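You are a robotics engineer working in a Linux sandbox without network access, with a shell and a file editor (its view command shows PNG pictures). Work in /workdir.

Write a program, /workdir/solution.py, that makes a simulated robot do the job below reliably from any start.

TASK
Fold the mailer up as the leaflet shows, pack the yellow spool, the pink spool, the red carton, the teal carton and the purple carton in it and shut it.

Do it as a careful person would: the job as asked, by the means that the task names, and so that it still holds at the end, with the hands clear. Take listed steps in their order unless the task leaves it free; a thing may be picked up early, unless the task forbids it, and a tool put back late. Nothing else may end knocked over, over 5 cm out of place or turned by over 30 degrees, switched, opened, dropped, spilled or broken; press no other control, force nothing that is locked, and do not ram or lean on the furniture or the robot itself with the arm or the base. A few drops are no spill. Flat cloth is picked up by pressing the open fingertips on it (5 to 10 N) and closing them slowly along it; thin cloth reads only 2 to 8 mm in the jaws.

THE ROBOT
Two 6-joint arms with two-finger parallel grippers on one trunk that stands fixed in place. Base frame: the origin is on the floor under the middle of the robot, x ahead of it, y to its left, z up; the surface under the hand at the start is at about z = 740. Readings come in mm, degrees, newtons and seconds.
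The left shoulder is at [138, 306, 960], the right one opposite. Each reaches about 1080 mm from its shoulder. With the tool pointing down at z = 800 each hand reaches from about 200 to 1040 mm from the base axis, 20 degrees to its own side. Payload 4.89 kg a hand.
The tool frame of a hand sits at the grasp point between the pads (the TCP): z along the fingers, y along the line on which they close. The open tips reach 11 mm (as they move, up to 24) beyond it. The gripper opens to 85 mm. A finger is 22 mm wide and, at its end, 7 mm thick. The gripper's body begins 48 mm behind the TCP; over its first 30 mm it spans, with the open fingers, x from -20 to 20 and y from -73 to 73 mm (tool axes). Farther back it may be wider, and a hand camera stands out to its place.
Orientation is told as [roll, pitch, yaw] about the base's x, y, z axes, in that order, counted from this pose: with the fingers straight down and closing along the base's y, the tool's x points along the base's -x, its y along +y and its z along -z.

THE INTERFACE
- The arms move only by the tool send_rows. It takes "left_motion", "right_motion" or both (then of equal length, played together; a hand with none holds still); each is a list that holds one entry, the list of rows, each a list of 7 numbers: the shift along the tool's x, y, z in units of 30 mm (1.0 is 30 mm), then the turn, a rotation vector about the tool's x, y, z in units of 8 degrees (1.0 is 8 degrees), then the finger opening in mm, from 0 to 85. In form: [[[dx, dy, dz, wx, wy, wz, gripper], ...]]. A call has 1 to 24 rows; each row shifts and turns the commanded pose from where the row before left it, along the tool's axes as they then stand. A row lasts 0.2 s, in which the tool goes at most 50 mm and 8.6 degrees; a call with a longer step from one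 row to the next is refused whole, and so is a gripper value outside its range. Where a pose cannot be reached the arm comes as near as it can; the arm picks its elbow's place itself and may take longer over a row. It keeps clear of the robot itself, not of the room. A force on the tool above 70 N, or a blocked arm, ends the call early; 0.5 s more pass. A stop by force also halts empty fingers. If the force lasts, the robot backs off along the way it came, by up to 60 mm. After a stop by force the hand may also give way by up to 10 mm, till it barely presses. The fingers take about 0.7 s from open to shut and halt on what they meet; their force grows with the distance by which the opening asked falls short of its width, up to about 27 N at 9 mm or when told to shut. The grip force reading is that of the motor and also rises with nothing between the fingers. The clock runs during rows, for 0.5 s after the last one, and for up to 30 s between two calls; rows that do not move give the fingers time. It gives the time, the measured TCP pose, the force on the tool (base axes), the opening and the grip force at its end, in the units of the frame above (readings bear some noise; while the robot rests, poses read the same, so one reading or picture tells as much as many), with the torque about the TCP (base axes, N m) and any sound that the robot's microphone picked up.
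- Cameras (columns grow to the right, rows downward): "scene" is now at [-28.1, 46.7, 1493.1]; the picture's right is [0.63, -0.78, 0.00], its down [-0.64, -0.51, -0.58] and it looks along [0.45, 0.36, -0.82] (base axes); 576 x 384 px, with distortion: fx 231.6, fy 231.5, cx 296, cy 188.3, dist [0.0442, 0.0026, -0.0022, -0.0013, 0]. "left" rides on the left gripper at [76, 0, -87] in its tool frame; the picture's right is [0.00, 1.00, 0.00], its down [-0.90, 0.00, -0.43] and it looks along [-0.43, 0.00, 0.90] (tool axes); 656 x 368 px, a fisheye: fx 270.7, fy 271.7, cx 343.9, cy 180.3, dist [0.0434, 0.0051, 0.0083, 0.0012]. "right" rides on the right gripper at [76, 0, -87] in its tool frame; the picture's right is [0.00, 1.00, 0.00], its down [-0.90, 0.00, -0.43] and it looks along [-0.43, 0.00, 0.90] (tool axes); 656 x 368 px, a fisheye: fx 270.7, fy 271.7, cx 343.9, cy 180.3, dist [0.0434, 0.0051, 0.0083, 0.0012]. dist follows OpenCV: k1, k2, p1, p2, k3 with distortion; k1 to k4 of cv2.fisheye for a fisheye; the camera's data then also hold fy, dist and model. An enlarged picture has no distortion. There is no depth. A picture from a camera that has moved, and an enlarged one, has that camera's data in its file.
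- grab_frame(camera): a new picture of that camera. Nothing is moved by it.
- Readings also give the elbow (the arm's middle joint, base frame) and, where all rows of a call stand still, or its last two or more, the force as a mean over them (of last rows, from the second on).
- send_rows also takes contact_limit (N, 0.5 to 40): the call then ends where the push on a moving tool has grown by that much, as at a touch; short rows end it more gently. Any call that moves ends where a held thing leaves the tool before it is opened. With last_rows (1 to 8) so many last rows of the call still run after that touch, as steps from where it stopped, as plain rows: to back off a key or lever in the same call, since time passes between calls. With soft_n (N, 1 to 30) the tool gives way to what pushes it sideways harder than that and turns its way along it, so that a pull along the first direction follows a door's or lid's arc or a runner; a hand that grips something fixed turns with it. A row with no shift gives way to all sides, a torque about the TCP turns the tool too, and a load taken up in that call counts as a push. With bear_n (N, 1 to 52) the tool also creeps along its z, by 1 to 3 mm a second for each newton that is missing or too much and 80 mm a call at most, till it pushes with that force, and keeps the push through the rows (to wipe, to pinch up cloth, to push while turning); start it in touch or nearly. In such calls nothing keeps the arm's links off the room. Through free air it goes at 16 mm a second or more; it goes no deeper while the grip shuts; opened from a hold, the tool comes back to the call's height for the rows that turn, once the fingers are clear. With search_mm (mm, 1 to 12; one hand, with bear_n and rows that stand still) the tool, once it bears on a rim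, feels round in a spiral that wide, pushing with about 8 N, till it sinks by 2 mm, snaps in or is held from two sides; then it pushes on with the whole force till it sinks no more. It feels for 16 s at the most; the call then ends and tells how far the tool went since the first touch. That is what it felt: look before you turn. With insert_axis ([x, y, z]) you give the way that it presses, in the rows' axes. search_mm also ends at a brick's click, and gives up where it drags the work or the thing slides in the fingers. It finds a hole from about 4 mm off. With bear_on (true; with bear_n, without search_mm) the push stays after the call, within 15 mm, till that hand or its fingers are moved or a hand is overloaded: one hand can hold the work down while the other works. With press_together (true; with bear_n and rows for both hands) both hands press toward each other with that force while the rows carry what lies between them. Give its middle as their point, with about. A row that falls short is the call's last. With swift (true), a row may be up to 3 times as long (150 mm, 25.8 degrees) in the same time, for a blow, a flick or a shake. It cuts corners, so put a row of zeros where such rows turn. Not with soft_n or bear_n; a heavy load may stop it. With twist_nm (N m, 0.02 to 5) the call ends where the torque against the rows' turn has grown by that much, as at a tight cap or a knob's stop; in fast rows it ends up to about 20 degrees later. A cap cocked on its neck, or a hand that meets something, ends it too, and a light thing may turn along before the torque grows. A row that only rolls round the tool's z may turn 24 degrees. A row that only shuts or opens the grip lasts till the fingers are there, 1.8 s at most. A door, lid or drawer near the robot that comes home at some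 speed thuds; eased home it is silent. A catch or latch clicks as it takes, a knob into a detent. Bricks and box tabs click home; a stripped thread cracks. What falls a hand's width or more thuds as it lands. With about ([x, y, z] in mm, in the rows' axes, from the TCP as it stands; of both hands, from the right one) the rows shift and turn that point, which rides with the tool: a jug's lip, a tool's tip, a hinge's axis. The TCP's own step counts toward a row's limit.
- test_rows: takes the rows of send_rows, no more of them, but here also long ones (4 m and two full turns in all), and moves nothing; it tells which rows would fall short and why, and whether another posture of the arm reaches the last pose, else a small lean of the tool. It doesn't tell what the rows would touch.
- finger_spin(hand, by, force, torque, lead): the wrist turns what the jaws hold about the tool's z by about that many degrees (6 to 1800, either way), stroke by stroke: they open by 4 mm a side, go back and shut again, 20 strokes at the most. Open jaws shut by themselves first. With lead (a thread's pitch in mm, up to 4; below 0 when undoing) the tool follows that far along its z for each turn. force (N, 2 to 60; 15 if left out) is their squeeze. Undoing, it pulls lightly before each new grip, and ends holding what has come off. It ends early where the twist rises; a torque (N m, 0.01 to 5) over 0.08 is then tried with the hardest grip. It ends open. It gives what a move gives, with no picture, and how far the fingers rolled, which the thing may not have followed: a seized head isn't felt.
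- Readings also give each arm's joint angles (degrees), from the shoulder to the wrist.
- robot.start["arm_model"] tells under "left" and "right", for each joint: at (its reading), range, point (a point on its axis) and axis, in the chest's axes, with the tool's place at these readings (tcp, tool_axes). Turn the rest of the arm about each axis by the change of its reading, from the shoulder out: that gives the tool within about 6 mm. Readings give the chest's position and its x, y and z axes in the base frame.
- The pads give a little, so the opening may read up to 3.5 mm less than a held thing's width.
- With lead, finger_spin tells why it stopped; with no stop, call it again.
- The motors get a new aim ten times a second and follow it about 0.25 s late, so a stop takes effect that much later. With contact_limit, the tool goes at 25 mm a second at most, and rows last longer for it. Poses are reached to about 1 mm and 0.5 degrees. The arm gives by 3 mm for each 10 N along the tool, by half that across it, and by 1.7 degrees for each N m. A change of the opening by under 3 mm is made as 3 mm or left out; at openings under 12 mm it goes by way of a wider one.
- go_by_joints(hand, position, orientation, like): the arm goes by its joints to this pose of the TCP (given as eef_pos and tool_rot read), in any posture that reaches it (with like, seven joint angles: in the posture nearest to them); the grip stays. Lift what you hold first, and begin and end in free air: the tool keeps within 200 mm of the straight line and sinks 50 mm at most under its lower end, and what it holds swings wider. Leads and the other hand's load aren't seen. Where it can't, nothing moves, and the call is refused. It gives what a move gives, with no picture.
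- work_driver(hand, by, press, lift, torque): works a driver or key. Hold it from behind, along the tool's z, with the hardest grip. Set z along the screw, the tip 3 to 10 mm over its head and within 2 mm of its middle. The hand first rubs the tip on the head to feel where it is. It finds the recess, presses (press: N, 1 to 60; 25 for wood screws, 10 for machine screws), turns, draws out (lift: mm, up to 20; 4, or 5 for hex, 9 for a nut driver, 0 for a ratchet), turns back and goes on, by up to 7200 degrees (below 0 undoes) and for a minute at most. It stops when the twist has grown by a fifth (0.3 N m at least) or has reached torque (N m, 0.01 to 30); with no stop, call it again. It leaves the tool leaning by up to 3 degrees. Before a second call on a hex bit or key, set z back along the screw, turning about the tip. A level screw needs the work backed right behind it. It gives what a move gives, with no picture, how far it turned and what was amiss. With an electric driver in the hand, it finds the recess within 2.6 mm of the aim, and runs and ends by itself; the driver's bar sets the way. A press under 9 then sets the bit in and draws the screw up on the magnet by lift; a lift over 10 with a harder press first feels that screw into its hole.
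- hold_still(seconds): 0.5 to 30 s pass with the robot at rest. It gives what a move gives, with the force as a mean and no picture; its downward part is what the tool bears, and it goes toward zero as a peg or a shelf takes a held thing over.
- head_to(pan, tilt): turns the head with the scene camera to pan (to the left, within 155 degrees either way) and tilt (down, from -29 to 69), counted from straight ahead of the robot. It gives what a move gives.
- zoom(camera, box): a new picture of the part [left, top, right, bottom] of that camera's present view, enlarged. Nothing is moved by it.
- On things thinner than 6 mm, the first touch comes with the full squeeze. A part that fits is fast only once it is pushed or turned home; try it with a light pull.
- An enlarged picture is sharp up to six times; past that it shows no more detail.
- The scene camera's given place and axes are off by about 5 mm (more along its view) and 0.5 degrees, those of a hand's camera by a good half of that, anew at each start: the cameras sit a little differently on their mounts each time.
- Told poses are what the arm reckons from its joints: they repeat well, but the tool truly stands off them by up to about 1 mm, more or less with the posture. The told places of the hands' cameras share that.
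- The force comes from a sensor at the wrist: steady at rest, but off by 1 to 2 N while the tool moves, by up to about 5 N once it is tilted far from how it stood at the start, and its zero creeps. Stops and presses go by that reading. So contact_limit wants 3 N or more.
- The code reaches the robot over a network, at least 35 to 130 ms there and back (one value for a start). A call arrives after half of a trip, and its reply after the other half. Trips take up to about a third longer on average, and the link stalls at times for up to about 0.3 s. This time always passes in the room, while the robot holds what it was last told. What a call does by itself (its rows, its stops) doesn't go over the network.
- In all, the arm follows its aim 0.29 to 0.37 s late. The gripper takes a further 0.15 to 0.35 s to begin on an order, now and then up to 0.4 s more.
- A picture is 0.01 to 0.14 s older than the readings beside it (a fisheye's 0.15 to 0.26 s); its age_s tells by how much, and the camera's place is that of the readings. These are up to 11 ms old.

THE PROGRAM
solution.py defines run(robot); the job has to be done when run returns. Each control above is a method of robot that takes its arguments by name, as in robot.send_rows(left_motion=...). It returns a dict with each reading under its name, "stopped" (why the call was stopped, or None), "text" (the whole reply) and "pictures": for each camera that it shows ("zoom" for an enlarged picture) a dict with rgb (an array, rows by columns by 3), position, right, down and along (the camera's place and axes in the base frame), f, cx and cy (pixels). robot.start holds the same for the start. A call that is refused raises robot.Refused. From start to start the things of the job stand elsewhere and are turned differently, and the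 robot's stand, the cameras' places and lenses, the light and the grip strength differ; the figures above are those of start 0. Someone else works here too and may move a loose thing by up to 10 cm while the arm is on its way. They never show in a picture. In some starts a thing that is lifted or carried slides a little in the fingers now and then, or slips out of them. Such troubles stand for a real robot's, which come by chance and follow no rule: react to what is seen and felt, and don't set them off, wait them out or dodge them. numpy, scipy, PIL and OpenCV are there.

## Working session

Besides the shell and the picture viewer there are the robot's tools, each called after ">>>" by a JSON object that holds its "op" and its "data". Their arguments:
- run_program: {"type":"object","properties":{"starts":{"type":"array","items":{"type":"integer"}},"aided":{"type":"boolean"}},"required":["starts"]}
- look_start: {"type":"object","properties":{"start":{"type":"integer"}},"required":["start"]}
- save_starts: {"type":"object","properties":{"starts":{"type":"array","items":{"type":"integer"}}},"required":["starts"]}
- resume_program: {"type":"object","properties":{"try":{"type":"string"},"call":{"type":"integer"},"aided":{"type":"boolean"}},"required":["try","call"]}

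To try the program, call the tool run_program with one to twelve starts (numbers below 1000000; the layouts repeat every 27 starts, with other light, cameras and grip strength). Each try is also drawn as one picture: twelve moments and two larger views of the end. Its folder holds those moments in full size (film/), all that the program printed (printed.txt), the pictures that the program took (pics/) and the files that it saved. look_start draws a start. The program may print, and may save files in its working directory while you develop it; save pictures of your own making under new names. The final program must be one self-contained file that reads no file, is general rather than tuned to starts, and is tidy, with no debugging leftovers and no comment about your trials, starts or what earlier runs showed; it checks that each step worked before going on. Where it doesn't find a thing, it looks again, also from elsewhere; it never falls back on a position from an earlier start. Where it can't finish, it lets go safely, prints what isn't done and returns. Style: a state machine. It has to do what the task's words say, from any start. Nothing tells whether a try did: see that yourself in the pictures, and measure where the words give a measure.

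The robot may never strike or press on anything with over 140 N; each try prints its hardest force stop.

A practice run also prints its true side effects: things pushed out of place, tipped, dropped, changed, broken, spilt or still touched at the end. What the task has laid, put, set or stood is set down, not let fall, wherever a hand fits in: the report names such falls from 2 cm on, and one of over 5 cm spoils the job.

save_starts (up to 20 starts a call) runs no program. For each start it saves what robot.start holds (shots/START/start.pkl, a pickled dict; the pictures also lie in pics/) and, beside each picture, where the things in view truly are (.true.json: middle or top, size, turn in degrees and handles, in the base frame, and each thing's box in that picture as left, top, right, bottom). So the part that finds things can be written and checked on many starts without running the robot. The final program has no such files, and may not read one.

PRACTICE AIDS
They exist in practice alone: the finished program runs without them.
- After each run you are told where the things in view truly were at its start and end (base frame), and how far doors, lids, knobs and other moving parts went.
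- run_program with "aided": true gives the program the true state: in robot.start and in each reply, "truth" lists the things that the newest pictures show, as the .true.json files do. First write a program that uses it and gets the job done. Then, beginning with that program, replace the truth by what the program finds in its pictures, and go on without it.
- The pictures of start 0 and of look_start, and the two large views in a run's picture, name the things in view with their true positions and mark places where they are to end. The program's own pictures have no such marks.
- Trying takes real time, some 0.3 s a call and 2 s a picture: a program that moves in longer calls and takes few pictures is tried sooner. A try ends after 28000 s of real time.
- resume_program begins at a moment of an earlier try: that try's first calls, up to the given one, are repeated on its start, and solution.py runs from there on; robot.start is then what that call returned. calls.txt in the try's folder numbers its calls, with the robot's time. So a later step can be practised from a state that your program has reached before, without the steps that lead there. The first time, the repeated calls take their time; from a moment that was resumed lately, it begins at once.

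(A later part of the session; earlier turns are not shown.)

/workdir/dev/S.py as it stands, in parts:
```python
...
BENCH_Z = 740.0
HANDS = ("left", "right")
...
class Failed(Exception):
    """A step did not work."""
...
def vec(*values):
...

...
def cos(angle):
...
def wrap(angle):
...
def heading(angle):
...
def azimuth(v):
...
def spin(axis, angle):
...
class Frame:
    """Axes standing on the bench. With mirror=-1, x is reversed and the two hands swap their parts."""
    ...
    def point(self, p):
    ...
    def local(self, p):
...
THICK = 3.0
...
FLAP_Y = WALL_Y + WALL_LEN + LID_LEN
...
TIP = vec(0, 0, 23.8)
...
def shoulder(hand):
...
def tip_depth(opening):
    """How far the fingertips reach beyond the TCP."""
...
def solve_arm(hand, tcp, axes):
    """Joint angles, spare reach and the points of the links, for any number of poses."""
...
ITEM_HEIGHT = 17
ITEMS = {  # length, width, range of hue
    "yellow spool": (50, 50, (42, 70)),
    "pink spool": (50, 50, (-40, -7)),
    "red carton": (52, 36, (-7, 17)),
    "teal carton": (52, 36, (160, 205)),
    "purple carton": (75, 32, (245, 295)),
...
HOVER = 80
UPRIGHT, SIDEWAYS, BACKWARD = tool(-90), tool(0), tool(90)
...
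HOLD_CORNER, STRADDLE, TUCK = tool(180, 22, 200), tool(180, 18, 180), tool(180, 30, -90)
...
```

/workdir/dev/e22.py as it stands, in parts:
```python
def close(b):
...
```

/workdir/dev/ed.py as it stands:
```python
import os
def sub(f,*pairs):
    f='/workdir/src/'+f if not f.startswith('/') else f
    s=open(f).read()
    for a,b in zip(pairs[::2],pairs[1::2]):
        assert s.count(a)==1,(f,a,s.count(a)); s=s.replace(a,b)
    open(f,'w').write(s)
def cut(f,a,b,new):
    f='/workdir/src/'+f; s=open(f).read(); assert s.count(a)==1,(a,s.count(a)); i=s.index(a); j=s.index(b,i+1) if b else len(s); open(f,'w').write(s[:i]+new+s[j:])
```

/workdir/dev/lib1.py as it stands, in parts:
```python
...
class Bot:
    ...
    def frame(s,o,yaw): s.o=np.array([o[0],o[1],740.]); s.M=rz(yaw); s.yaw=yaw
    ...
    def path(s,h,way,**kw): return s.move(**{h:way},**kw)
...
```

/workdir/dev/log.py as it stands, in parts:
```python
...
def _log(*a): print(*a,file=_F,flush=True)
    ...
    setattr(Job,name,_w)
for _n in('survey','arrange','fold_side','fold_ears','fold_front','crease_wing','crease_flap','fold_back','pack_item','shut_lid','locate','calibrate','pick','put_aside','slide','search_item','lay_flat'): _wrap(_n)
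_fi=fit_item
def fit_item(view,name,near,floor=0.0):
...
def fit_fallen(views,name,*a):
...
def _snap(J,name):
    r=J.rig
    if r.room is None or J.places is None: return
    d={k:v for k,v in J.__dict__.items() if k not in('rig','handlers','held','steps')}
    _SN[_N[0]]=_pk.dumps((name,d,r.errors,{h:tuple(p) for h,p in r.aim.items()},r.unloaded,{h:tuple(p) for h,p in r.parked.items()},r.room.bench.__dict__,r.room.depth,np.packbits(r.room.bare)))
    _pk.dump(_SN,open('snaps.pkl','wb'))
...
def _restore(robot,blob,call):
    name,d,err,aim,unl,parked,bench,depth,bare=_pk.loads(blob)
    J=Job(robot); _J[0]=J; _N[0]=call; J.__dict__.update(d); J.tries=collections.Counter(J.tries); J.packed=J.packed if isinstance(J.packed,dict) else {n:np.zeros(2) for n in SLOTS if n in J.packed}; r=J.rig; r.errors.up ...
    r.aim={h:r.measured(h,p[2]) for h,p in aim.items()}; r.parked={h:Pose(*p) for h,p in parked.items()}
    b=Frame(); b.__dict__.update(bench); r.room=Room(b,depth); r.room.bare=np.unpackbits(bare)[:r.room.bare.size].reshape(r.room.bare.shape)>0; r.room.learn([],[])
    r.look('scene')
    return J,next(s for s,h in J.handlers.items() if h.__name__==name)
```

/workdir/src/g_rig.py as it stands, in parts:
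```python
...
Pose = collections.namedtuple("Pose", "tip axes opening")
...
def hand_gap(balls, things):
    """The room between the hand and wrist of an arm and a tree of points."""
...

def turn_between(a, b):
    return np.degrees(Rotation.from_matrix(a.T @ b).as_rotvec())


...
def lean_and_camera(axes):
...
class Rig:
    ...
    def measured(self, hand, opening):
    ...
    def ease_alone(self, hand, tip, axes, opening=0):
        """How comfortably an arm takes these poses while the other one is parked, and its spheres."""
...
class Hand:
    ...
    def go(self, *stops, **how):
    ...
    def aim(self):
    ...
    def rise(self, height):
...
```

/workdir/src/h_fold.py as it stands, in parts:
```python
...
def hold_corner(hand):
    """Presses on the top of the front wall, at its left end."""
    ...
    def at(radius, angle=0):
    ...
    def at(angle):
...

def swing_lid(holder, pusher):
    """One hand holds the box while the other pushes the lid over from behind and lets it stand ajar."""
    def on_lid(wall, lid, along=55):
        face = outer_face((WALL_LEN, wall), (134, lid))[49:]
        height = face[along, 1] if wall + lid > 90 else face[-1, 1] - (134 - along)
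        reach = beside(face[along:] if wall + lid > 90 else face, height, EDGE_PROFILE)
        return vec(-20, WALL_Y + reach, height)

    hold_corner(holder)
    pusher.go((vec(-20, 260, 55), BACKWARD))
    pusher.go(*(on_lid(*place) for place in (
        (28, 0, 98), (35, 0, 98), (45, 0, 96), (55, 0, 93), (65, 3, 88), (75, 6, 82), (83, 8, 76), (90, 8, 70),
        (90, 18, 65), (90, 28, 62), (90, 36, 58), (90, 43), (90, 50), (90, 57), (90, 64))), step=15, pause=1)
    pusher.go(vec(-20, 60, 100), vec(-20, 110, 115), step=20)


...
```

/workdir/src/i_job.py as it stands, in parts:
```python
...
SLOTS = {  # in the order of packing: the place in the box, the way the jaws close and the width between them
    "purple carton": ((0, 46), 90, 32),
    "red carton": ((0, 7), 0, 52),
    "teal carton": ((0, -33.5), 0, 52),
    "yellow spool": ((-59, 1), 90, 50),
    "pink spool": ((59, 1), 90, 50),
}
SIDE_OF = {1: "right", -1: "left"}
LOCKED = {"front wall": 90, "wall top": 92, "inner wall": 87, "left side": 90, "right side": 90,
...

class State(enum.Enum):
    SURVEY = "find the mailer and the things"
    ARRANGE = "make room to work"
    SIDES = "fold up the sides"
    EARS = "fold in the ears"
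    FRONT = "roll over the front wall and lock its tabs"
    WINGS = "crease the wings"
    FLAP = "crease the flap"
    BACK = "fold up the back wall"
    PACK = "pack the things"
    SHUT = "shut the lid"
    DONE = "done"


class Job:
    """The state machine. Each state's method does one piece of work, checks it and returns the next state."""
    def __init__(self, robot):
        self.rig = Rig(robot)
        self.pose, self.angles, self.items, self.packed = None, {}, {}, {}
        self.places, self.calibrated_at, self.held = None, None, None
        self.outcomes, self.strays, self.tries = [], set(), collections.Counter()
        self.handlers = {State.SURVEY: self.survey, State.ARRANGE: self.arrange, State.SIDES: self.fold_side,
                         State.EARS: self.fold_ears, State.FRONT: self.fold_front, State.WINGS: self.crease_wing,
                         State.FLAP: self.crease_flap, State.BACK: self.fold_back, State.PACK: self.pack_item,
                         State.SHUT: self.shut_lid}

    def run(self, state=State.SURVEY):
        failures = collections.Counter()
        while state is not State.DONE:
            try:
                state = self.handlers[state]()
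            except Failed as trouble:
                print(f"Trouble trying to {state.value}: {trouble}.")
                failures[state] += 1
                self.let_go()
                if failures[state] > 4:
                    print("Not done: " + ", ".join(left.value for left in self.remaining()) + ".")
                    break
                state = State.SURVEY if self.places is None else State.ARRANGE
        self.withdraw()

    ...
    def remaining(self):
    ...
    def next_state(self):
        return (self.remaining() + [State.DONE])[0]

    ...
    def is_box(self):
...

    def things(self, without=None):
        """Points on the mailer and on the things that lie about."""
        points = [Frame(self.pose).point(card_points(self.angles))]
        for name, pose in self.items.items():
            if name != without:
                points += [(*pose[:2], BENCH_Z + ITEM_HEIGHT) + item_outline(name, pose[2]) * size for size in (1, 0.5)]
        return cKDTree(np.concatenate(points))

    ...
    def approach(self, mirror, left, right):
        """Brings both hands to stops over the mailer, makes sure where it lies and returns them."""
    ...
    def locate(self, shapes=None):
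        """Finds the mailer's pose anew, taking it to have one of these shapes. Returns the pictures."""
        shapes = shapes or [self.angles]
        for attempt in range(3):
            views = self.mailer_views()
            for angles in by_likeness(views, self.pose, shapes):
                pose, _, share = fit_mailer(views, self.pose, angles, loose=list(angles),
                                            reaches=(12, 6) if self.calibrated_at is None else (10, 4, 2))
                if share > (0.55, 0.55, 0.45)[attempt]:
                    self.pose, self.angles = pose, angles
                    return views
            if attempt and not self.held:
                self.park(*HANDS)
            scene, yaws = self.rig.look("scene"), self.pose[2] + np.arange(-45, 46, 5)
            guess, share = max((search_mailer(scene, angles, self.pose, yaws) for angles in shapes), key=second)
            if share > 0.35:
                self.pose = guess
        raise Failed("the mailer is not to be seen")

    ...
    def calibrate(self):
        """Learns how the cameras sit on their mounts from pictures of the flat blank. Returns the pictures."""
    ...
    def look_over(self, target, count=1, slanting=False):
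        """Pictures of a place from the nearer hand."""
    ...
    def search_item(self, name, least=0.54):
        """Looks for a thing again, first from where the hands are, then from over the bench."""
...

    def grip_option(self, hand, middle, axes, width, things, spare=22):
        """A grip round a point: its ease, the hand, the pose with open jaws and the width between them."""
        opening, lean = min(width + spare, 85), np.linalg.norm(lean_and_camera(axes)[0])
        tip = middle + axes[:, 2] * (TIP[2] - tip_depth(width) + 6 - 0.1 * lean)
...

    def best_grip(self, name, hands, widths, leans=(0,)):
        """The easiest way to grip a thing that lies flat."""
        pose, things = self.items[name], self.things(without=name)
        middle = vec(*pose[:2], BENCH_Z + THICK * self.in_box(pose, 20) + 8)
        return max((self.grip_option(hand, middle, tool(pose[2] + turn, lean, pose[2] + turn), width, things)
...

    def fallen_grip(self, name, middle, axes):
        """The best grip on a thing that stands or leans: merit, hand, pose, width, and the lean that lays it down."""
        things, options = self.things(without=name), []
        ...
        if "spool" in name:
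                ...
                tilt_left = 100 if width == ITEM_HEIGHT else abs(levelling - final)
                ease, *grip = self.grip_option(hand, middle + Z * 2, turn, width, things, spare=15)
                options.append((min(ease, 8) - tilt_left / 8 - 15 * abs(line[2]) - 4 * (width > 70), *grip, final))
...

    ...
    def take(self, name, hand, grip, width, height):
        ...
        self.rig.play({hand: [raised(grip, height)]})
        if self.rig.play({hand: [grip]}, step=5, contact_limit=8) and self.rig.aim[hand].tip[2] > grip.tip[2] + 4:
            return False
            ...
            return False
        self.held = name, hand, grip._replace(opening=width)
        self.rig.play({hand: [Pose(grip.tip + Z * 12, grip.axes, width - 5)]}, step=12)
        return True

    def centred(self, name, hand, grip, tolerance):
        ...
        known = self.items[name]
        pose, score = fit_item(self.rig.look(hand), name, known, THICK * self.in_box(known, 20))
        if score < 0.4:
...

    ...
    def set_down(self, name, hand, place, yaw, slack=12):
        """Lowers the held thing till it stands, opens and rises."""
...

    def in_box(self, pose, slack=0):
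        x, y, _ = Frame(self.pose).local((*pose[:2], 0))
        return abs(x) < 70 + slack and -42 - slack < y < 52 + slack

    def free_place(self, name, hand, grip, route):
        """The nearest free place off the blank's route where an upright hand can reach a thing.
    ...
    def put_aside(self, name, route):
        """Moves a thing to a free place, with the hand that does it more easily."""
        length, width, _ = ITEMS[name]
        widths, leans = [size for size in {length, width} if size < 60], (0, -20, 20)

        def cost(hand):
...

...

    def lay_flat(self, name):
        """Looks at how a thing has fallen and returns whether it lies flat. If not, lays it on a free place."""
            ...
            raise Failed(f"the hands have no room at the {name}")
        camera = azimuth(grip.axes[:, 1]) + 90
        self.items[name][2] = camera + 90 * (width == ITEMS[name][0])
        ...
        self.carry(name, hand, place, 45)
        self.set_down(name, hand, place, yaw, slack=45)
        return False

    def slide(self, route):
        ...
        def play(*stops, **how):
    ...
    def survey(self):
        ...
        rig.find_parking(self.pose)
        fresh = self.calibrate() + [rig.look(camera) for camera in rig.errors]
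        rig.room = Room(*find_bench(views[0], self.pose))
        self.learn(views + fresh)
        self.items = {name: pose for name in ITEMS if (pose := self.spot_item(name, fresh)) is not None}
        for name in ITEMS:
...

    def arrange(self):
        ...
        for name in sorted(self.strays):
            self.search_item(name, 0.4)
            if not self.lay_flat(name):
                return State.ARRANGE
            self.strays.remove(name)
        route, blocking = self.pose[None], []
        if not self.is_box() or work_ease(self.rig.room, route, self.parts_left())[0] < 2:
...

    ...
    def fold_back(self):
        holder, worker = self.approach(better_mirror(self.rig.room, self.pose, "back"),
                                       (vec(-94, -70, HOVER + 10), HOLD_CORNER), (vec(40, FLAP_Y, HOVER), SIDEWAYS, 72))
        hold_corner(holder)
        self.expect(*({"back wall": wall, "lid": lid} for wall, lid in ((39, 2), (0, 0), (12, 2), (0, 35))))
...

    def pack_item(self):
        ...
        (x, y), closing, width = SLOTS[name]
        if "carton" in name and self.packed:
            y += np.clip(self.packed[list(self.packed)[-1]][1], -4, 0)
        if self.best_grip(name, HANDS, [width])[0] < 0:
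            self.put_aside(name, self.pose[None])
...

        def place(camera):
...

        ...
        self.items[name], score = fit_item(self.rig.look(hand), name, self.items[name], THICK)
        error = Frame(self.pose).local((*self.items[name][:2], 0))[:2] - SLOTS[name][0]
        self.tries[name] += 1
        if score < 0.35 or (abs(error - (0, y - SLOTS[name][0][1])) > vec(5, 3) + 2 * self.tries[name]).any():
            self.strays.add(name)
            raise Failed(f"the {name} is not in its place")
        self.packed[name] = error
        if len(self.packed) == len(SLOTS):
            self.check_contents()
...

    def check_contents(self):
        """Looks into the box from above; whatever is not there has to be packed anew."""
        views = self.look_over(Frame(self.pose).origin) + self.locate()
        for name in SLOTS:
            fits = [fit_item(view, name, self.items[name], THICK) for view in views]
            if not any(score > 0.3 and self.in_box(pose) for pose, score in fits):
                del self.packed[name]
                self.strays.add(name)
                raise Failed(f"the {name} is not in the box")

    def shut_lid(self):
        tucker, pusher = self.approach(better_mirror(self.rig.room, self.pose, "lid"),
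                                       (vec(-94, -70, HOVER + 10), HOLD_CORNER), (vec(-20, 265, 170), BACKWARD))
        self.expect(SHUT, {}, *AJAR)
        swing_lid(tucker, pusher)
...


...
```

```bash
cd /workdir && cp -r src /tmp/src_062 && cat > dev/p1.py <<'EOF'
from ed import *
sub('g_rig.py','''def turn_between(a, b):''','''def jaw_gap(grip, things):
    """The room between a tree of points and the space that the fingers of a grip take up or sweep as they close."""
    x, y, z = abs((things.data - grip.tip) @ grip.axes + Z * (TIP[2] - tip_depth(grip.opening - 15) + 25)).T
    return np.max([x - 11, y - grip.opening / 2 - 9, z - 25], 0).min()


def turn_between(a, b):''')
s=open('/workdir/src/h_fold.py').read()
s=s.replace('''def swing_lid(holder, pusher):''','''def drag_item(hand, top, goal):
    """Drags a thing in the box to a place, under a fingertip that bears lightly on its top."""
    hand.go(top + Z * 12, pause=1)
    hand.go(top - Z * 8, step=3, contact_limit=4)
    hand.go(vec(*goal, hand.aim()[2]), step=3, pause=2, bear_n=5)
    hand.rig.aim[hand.name] = hand.rig.measured(hand.name, 0)
    hand.rise(HOVER)


def swing_lid(holder, pusher):''',1)
open('/workdir/src/h_fold.py','w').write(s)
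sub('i_job.py',
'''                if failures[state] > 4:''','''                if failures[state] > 5:''',
'''        return (self.remaining() + [State.DONE])[0]''','''        return State.ARRANGE if self.strays else (self.remaining() + [State.DONE])[0]''',
'''    def things(self, without=None):''','''    def on_mailer(self, name):
        """A thing's pose in the mailer's frame."""
        pose = self.items[name]
        return vec(*Frame(self.pose).local((*pose[:2], 0))[:2], wrap(2 * (pose[2] - self.pose[2])) / 2)

    def in_box(self, name):
        x, y, _ = self.on_mailer(name)
        return abs(x) < 90 and -62 < y < 72

    def in_slot(self, name, extra=0):
        leeway = (vec(6, 5, 6) if "carton" in name else vec(6, 15, 90)) + 2 * self.tries[name] + extra
        return self.is_box() and (abs(self.on_mailer(name) - (*SLOTS[name][0], 0)) < leeway).all()

    def things(self, without=None):''',
'''                    self.pose, self.angles = pose, angles
''','''                    self.pose, self.angles = pose, angles
                    for name, (x, y, turn) in self.packed.items():
                        self.items[name] = vec(*Frame(pose).point((x, y, 0))[:2], pose[2] + turn)
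''',
'''    def in_box(self, pose, slack=0):
        x, y, _ = Frame(self.pose).local((*pose[:2], 0))
        return abs(x) < 70 + slack and -42 - slack < y < 52 + slack

''','',
'THICK * self.in_box(pose, 20) + 8','THICK * self.in_box(name) + 8',
'THICK * self.in_box(known, 20)','THICK * self.in_box(name)',
'things, spare=15)','things)',
'''            self.search_item(name, 0.4)
            if not self.lay_flat(name):
                return State.ARRANGE
            self.strays.remove(name)
''','''            self.search_item(name, 0.4)
            if not self.recover(name):
                return State.ARRANGE
            self.strays.remove(name)
''',
'''                self.calibrate()
            return self.next_state()''','''                self.calibrate()
            if self.packed and not self.angles["lid"] > 20:
                self.check_contents()
            return self.next_state()''',
'''        if "carton" in name and self.packed:
            y += np.clip(self.packed[list(self.packed)[-1]][1], -4, 0)
''','''        if "carton" in name:
            y += max(min([0] + [at[1] - SLOTS[other][0][1] for other, at in self.packed.items() if "carton" in other]), -4)
''',
'''        error = Frame(self.pose).local((*self.items[name][:2], 0))[:2] - SLOTS[name][0]
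''','',
'''(abs(error - (0, y - SLOTS[name][0][1])) > vec(5, 3) + 2 * self.tries[name]).any():''','''not self.in_slot(name):''',
'''        self.packed[name] = error
''','''        self.packed[name] = self.on_mailer(name)
''',
'''        if self.rig.play({hand: [grip]}, step=5, contact_limit=8) and''','''        self.stuck.add(name)
        if self.rig.play({hand: [grip]}, step=5, contact_limit=8) and''',
'''        self.held = name, hand, grip._replace(opening=width)
''','''        self.held = name, hand, grip._replace(opening=width)
        self.stuck.remove(name)
''',
'''self.outcomes, self.strays, self.tries = [], set(), collections.Counter()''','''self.outcomes, self.strays, self.stuck, self.tries = [], set(), set(), collections.Counter()''')
cut('i_job.py','    def grip_option(','    def best_grip','''    def grip_option(self, hand, middle, axes, width, things):
        """A grip round a point: its ease, the hand, the pose with open jaws and the width between them."""
        lean = np.linalg.norm(lean_and_camera(axes)[0])
        tip = middle + axes[:, 2] * (TIP[2] - tip_depth(width) + 6 - 0.1 * lean)
        grips = [Pose(tip, axes, min(width + spare, 85)) for spare in (22, 11)]
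        squeeze, grip = max(((min(jaw_gap(grip, things), 0), grip) for grip in grips), key=first)
        ease, balls = self.rig.ease_alone(hand, tip + np.outer((8, 45, HOVER), Z), np.tile(axes, (3, 1, 1)), grip.opening)
        detour = abs(solve_arm(hand, tip, axes)[0][5]) / 60 + np.linalg.norm(tip - shoulder(hand)) / 200 + lean / 3
        ease = min(ease.min(), hand_gap(balls, things).min() + 10, 25) + 2 * squeeze - 3 * (grip is grips[1])
        return ease - detour + 5, hand, grip, width

''')
cut('i_job.py','    def lay_flat(self, name):','        camera = azimuth(grip.axes[:, 1]) + 90','''    def recover(self, name):
        """Looks at how a stray thing lies. Returns whether it can stay like that, else moves it."""
        target = vec(*self.items[name][:2], BENCH_Z + ITEM_HEIGHT)
        middle, axes = fit_fallen(self.look_over(target, 3, slanting=True), name, self.items[name], self.in_box(name))
        self.items[name] = vec(*middle[:2], azimuth(axes[:, 0]))
        flat = abs(axes[2, 2]) > cos(12) and middle[2] < BENCH_Z + 18
        if flat and self.in_slot(name):
            self.packed[name] = self.on_mailer(name)
            return True
        option = self.best_grip(name, HANDS, grip_widths(name)) if flat else self.fallen_grip(name, middle, axes)
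        if self.is_box() and self.in_box(name) and abs(axes[2, 2]) > cos(35) and (option[0] < 0 or name in self.stuck):
            self.stuck.discard(name)
            if self.draw_clear(name, middle[2] - BENCH_Z + ITEM_HEIGHT / 2):
                return False
        if not flat:
            self.lay_flat(name, middle, *option)
        return flat

    def draw_clear(self, name, height):
        """Drags a thing in the box to its slot or away from the walls. Returns whether there was a way to go."""
        spot, goal = self.on_mailer(name)[:2], vec(*SLOTS[name][0])
        if np.linalg.norm(spot - goal) > (60 if "spool" in name else 25):
            goal = vec(math.copysign(60, spot[0]), 1) if abs(spot[0]) > 30 else vec(0, -15)
        self.tries[name] += 0.5
        if np.linalg.norm(spot - goal) < 4:
            return False
        mirror = 1 if spot[0] > 0 else -1
        top = vec(abs(spot[0]), spot[1], height)
        holder, worker = self.approach(mirror, OVER_CORNER, (vec(*top[:2], HOVER + 10), UPRIGHT))
        hold_corner(holder)
        drag_item(worker, top, goal * (mirror, 1))
        holder.rise(HOVER + 20)
        self.items[name][:2] = Frame(self.pose).point((*goal, 0))[:2]
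        return True

    def lay_flat(self, name, middle, merit, hand, grip, width, lean):
        """Takes a thing that stands or leans, and lays it on a free place."""
        if merit < -25:
            raise Failed(f"the hands have no room at the {name}")
''')
sub('i_job.py','''        self.set_down(name, hand, place, yaw, slack=45)
        return False
''','''        self.set_down(name, hand, place, yaw, slack=45)
''',
'''        length, width, _ = ITEMS[name]
        widths, leans = [size for size in {length, width} if size < 60], (0, -20, 20)
''','''        widths, leans = grip_widths(name), (0, -20, 20)
''',
'''class State(enum.Enum):''','''def grip_widths(name):
    return [size for size in set(ITEMS[name][:2]) if size < 60]


class State(enum.Enum):''',
'''
                                       (vec(-94, -70, HOVER + 10), HOLD_CORNER), (vec(40, FLAP_Y''',''' OVER_CORNER,
                                       (vec(40, FLAP_Y''',
'''
                                       (vec(-94, -70, HOVER + 10), HOLD_CORNER), (vec(-20, 265''',''' OVER_CORNER,
                                       (vec(-20, 265''',
'''SIDE_OF = {''','''OVER_CORNER = vec(-94, -70, HOVER + 10), HOLD_CORNER
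SIDE_OF = {''')
cut('i_job.py','    def check_contents(self):','    def shut_lid','''    def check_contents(self):
        """Looks into the box from above; a packed thing that is not in its slot counts as stray."""
        views = self.look_over(Frame(self.pose).origin) + self.locate()
        for name in list(self.packed):
            self.items[name], score = max((fit_item(view, name, self.items[name], THICK) for view in views), key=second)
            if score < 0.3 or not self.in_slot(name, extra=2):
                del self.packed[name]
                self.strays.add(name)

''')
sub('/workdir/dev/log.py',"'lay_flat')","'recover','lay_flat','draw_clear','check_contents')",
"J.packed=J.packed if isinstance(J.packed,dict) else {n:np.zeros(2) for n in SLOTS if n in J.packed};","J.packed={n:p if len(p)==3 else J.on_mailer(n) for n,p in J.packed.items()};",
"'handlers','held','steps'","'handlers','held','steps'")
EOF
cd dev && python3 p1.py && cd .. && cat > dev/drop2.py <<'EOF'

# ---- dev: let go over a random place in the box, to test the recovery
_dropped=set(); _rs=[None]
_carry=Job.carry
def _cr(self,name,hand,place,height):
    if _rs[0] is None: _rs[0]=np.random.RandomState(int(abs(self.pose[0])*1000)%99991)
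    rs=_rs[0]
    if height==56 and name not in _dropped:
        _dropped.add(name)
        if rs.rand()<0.55:
            f=Frame(self.pose); x,y,z=f.local(place.tip)
            spot=vec(np.clip(x+rs.uniform(-50,50),-72,72),np.clip(y+rs.uniform(-40,40),-35,42),z)
            p=Pose(f.point(spot),spin(heading(rs.uniform(0,360)),rs.uniform(0,20))@spin(Z,rs.uniform(-30,30))@place.axes,place.opening)
            _log('   DROP at',spot); _carry(self,name,hand,p,50)
            self.rig.play({hand:[self.rig.aim[hand]._replace(opening=min(place.opening+14,85))]},pause=6,insist=2)
            self.held=None; self.strays.add(name); self.items[name]=vec(*p.tip[:2],0)
            raise Failed('dropped')
    return _carry(self,name,hand,place,height)
Job.carry=_cr
EOF
dev/res 062 237 0 | head -3; dev/res 061 243 0;  dev/res 062 279 0; dev/res 062 282 0; dev/res 062 285 0
```

```text
062 237 {24: 'arrange', 40: 'arrange', 54: 'arrange', 70: 'arrange', 87: 'arrange', 103: 'fold_side', 126: 'fold_side', 151: 'fold_ears', 175: 'fold_ears', 199: 'fold_front', 237: 'crease_wing', 262: 'crease_wing', 287: 'crease_flap', 311: 'fold_back', 328: 'pack_item', 345: 'pack_item', 361: 'pack_item', 377: 'pack_item', 402: 'arrange', 422: 'arrange', 442: 'arrange', 462: 'arrange', 474: 'pack_item', 509: 'arrange', 520: 'pack_item', 550: 'arrange', 587: 'arrange'}
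061 243 {23: 'arrange', 38: 'arrange', 53: 'arrange', 73: 'arrange', 93: 'arrange', 110: 'arrange', 126: 'fold_side', 151: 'fold_side', 175: 'fold_ears', 199: 'fold_ears', 223: 'fold_front', 267: 'crease_wing', 292: 'crease_wing', 318: 'crease_flap', 342: 'fold_back', 361: 'pack_item', 378: 'pack_item', 395: 'pack_item', 407: 'arrange', 442: 'arrange', 461: 'arrange', 503: 'arrange', 514: 'arrange', 523: 'arrange'}
062 279 {19: 'arrange', 33: 'arrange', 47: 'arrange', 63: 'arrange', 80: 'arrange', 96: 'fold_side', 120: 'fold_side', 144: 'fold_ears', 168: 'fold_ears', 192: 'fold_front', 239: 'crease_wing', 263: 'crease_wing', 288: 'crease_flap', 312: 'fold_back', 329: 'pack_item', 346: 'pack_item', 362: 'pack_item', 378: 'pack_item', 395: 'pack_item', 430: 'arrange', 445: 'arrange', 447: 'shut_lid'}
062 282 {19: 'arrange', 33: 'arrange', 53: 'arrange', 68: 'arrange', 88: 'arrange', 105: 'arrange', 121: 'fold_side', 145: 'fold_side', 172: 'fold_ears', 196: 'fold_ears', 220: 'fold_front', 259: 'crease_wing', 285: 'crease_wing', 309: 'crease_flap', 333: 'fold_back', 350: 'pack_item', 368: 'pack_item', 384: 'pack_item', 400: 'pack_item', 416: 'pack_item', 450: 'arrange', 465: 'arrange', 467: 'shut_lid'}
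062 285 {23: 'arrange', 39: 'arrange', 54: 'arrange', 77: 'arrange', 92: 'arrange', 109: 'arrange', 125: 'arrange', 142: 'arrange', 157: 'fold_side', 182: 'fold_side', 205: 'fold_ears', 229: 'fold_ears', 253: 'fold_front', 291: 'crease_wing', 317: 'crease_wing', 340: 'crease_flap', 365: 'fold_back', 382: 'pack_item', 407: 'pack_item', 423: 'pack_item', 440: 'pack_item', 457: 'pack_item', 490: 'arrange', 492: 'shut_lid'}
```

```bash
cd /workdir && cat > dev/p1.py <<'EOF'
from ed import *
sub('i_job.py','''        leeway = (vec(6, 5, 6) if "carton" in name else vec(6, 15, 90)) + 2 * self.tries[name] + extra
''','''        leeway = (vec(7, 5, 6) + 2 * self.tries[name] if "carton" in name else vec(7, 18, 90)) + extra
''')
EOF
cd dev && python3 p1.py && cd .. && dev/build dev/log.py dev/drop2.py && cat dev/mock.py | head -60
```

```text
2263 solution.py
00:48:23
import sys,pickle,time,numpy as np,S
from S import *
from util import survey
np.set_printoptions(suppress=True,precision=0,linewidth=200)
def callers():
    f=sys._getframe(2); o=[]
    while f: o.append(f.f_code.co_name); f=f.f_back
    return o
class Mock:
    class Refused(Exception): pass
    def __init__(s,k):
        s.start=pickle.load(open(f'/workdir/shots/{k}/start.pkl','rb')); s.L=dict(s.start); s.t=0; s.n=0; s.notes={}
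        s.P={h:(vec(*s.L[h+'_eef_pos']),from_rpy(s.L[h+'_tool_rot']),85) for h in HANDS}; s.q={}
    def note(s,kind,v):
        c=[x for x in callers() if x not in('play','go','call','send_rows','run','<module>','grip','rise')][:3]; k=kind+':'+'<'.join(c); s.notes[k]=min(s.notes.get(k,99),round(float(v)))
    def send_rows(s,**a):
        s.n+=1; N=len([v for k,v in a.items() if 'motion' in k][0][0]); assert 1<=N<=24; s.t+=N*.2+.6
        for i in range(N):
            B={}
            for h in HANDS:
                p,R,g=s.P[h]
                if h+'_motion' in a:
                    r=vec(*a[h+'_motion'][0][i]); assert np.linalg.norm(r[:3])*30<=50 and np.linalg.norm(r[3:6])*8<=8.6 and 0<=r[6]<=85,r
                    p,R,g=s.P[h]=(p+R@r[:3]*30,R@spin(r[3:6],8),r[6])
                q,sp,B[h]=arm_balls(h,p,R,g)
                if sp<4: s.note('reach',sp)
                if joint_room(q)<2: s.note('joint',joint_room(q))
                if h in s.q and abs(q-s.q[h]).max()>60: s.note('jump',0)
                s.q[h]=q
                c=s.job.rig.room.clearance(B[h])
                if c<-2: s.note('room',c)
            g=ball_gap(B['left'][:-7],B['right'][:-7])
            if g<-12: s.note('gap',g)
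        L=dict(s.L); c=callers()
        for h in HANDS:
            p,R,g=s.P[h]; L[h+'_eef_pos']=list(p); L[h+'_tool_rot']=list(Rotation.from_matrix(R@np.diag([-1,1,-1.])).as_euler('xyz',degrees=True)); L[h+'_gripper_width']=10 if 'pinch_front' in c else g+3
        L.update(stopped=None,text='',heard='click'); s.L=L; return L
    def hold_still(s,seconds): s.t+=seconds; return s.L
def force(self):
    f=sys._getframe(1); n=f.f_code.co_name
    return f.f_locals['out']*15 if n=='lift_edge' else Z*(5 if n=='tuck_flap' else 20)
Hand.force=force
Job.locate=lambda s,sh=None:[None,None]; Rig.look=lambda s,c:None; S.by_likeness=lambda v,p,sh:sh; S.fit_mailer=lambda v,p,a,**k:(p,a,1)
S.fit_item=lambda v,n,near,floor=0:(vec(*near[:2],near[2]%180),1)
def sv(s):
    s.rig.room,s.pose,s.items=survey(s.k); s.rig.find_parking(s.pose); s.calibrate(); s.places=work_places(s.rig.room); return State.ARRANGE
Job.survey=sv
for k in map(int,sys.argv[1:]) if sys.argv[1:] else range(27):
    m=Mock(k); t=time.process_time(); j=m.job=Job(m); j.k=k; j.run(); print(k,'sim',round(m.t),'calls',m.n,'cpu',round(time.process_time()-t),'loops',j.slides,j.pose,m.notes,flush=True)
```

```bash
cd /workdir && cat > dev/lint.py <<'EOF'
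import ast,sys,dis,builtins,types,re
sys.path.insert(0,'/workdir/dev'); import S
src=open('/workdir/dev/S.py').read()
def walk(c):
    yield c
    for k in c.co_consts:
        if isinstance(k,types.CodeType): yield from walk(k)
code=compile(src,'S','exec')
for c in walk(code):
    for i in dis.get_instructions(c):
        if i.opname=='LOAD_GLOBAL' and not hasattr(S,i.argval) and not hasattr(builtins,i.argval): print('undefined',i.argval,c.co_name)
tree=ast.parse(src)
for n in set(vars(S))|{f.name for f in ast.walk(tree) if isinstance(f,ast.FunctionDef)}:
    if not n.startswith('__') and len(re.findall(r'\b'+n+r'\b',src))<2 and n!='run': print('unused',n)
for cls in [c for c in tree.body if isinstance(c,ast.ClassDef)]:
    have={f.name for f in cls.body if isinstance(f,ast.FunctionDef)}|{a.attr for a in ast.walk(cls) if isinstance(a,ast.Attribute) and isinstance(a.ctx,ast.Store)}
    for a in ast.walk(cls):
        if isinstance(a,ast.Attribute) and isinstance(a.value,ast.Name) and a.value.id=='self' and a.attr not in have: print('no attr',cls.name,a.attr,a.lineno)
for f in ast.walk(tree):
    if isinstance(f,ast.FunctionDef):
        st={n.id for n in ast.walk(f) if isinstance(n,ast.Name) and isinstance(n.ctx,ast.Store)}|{a.arg for a in f.args.args}
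        ld={n.id for n in ast.walk(f) if isinstance(n,ast.Name) and isinstance(n.ctx,ast.Load)}
        for n in st-ld-{'_','self'}: print('unused local',f.name,n)
print('long lines',sum(len(l)>120 for l in src.split('\n')))
EOF
python3 dev/lint.py
```

```text
unused local_tool
long lines 21
```

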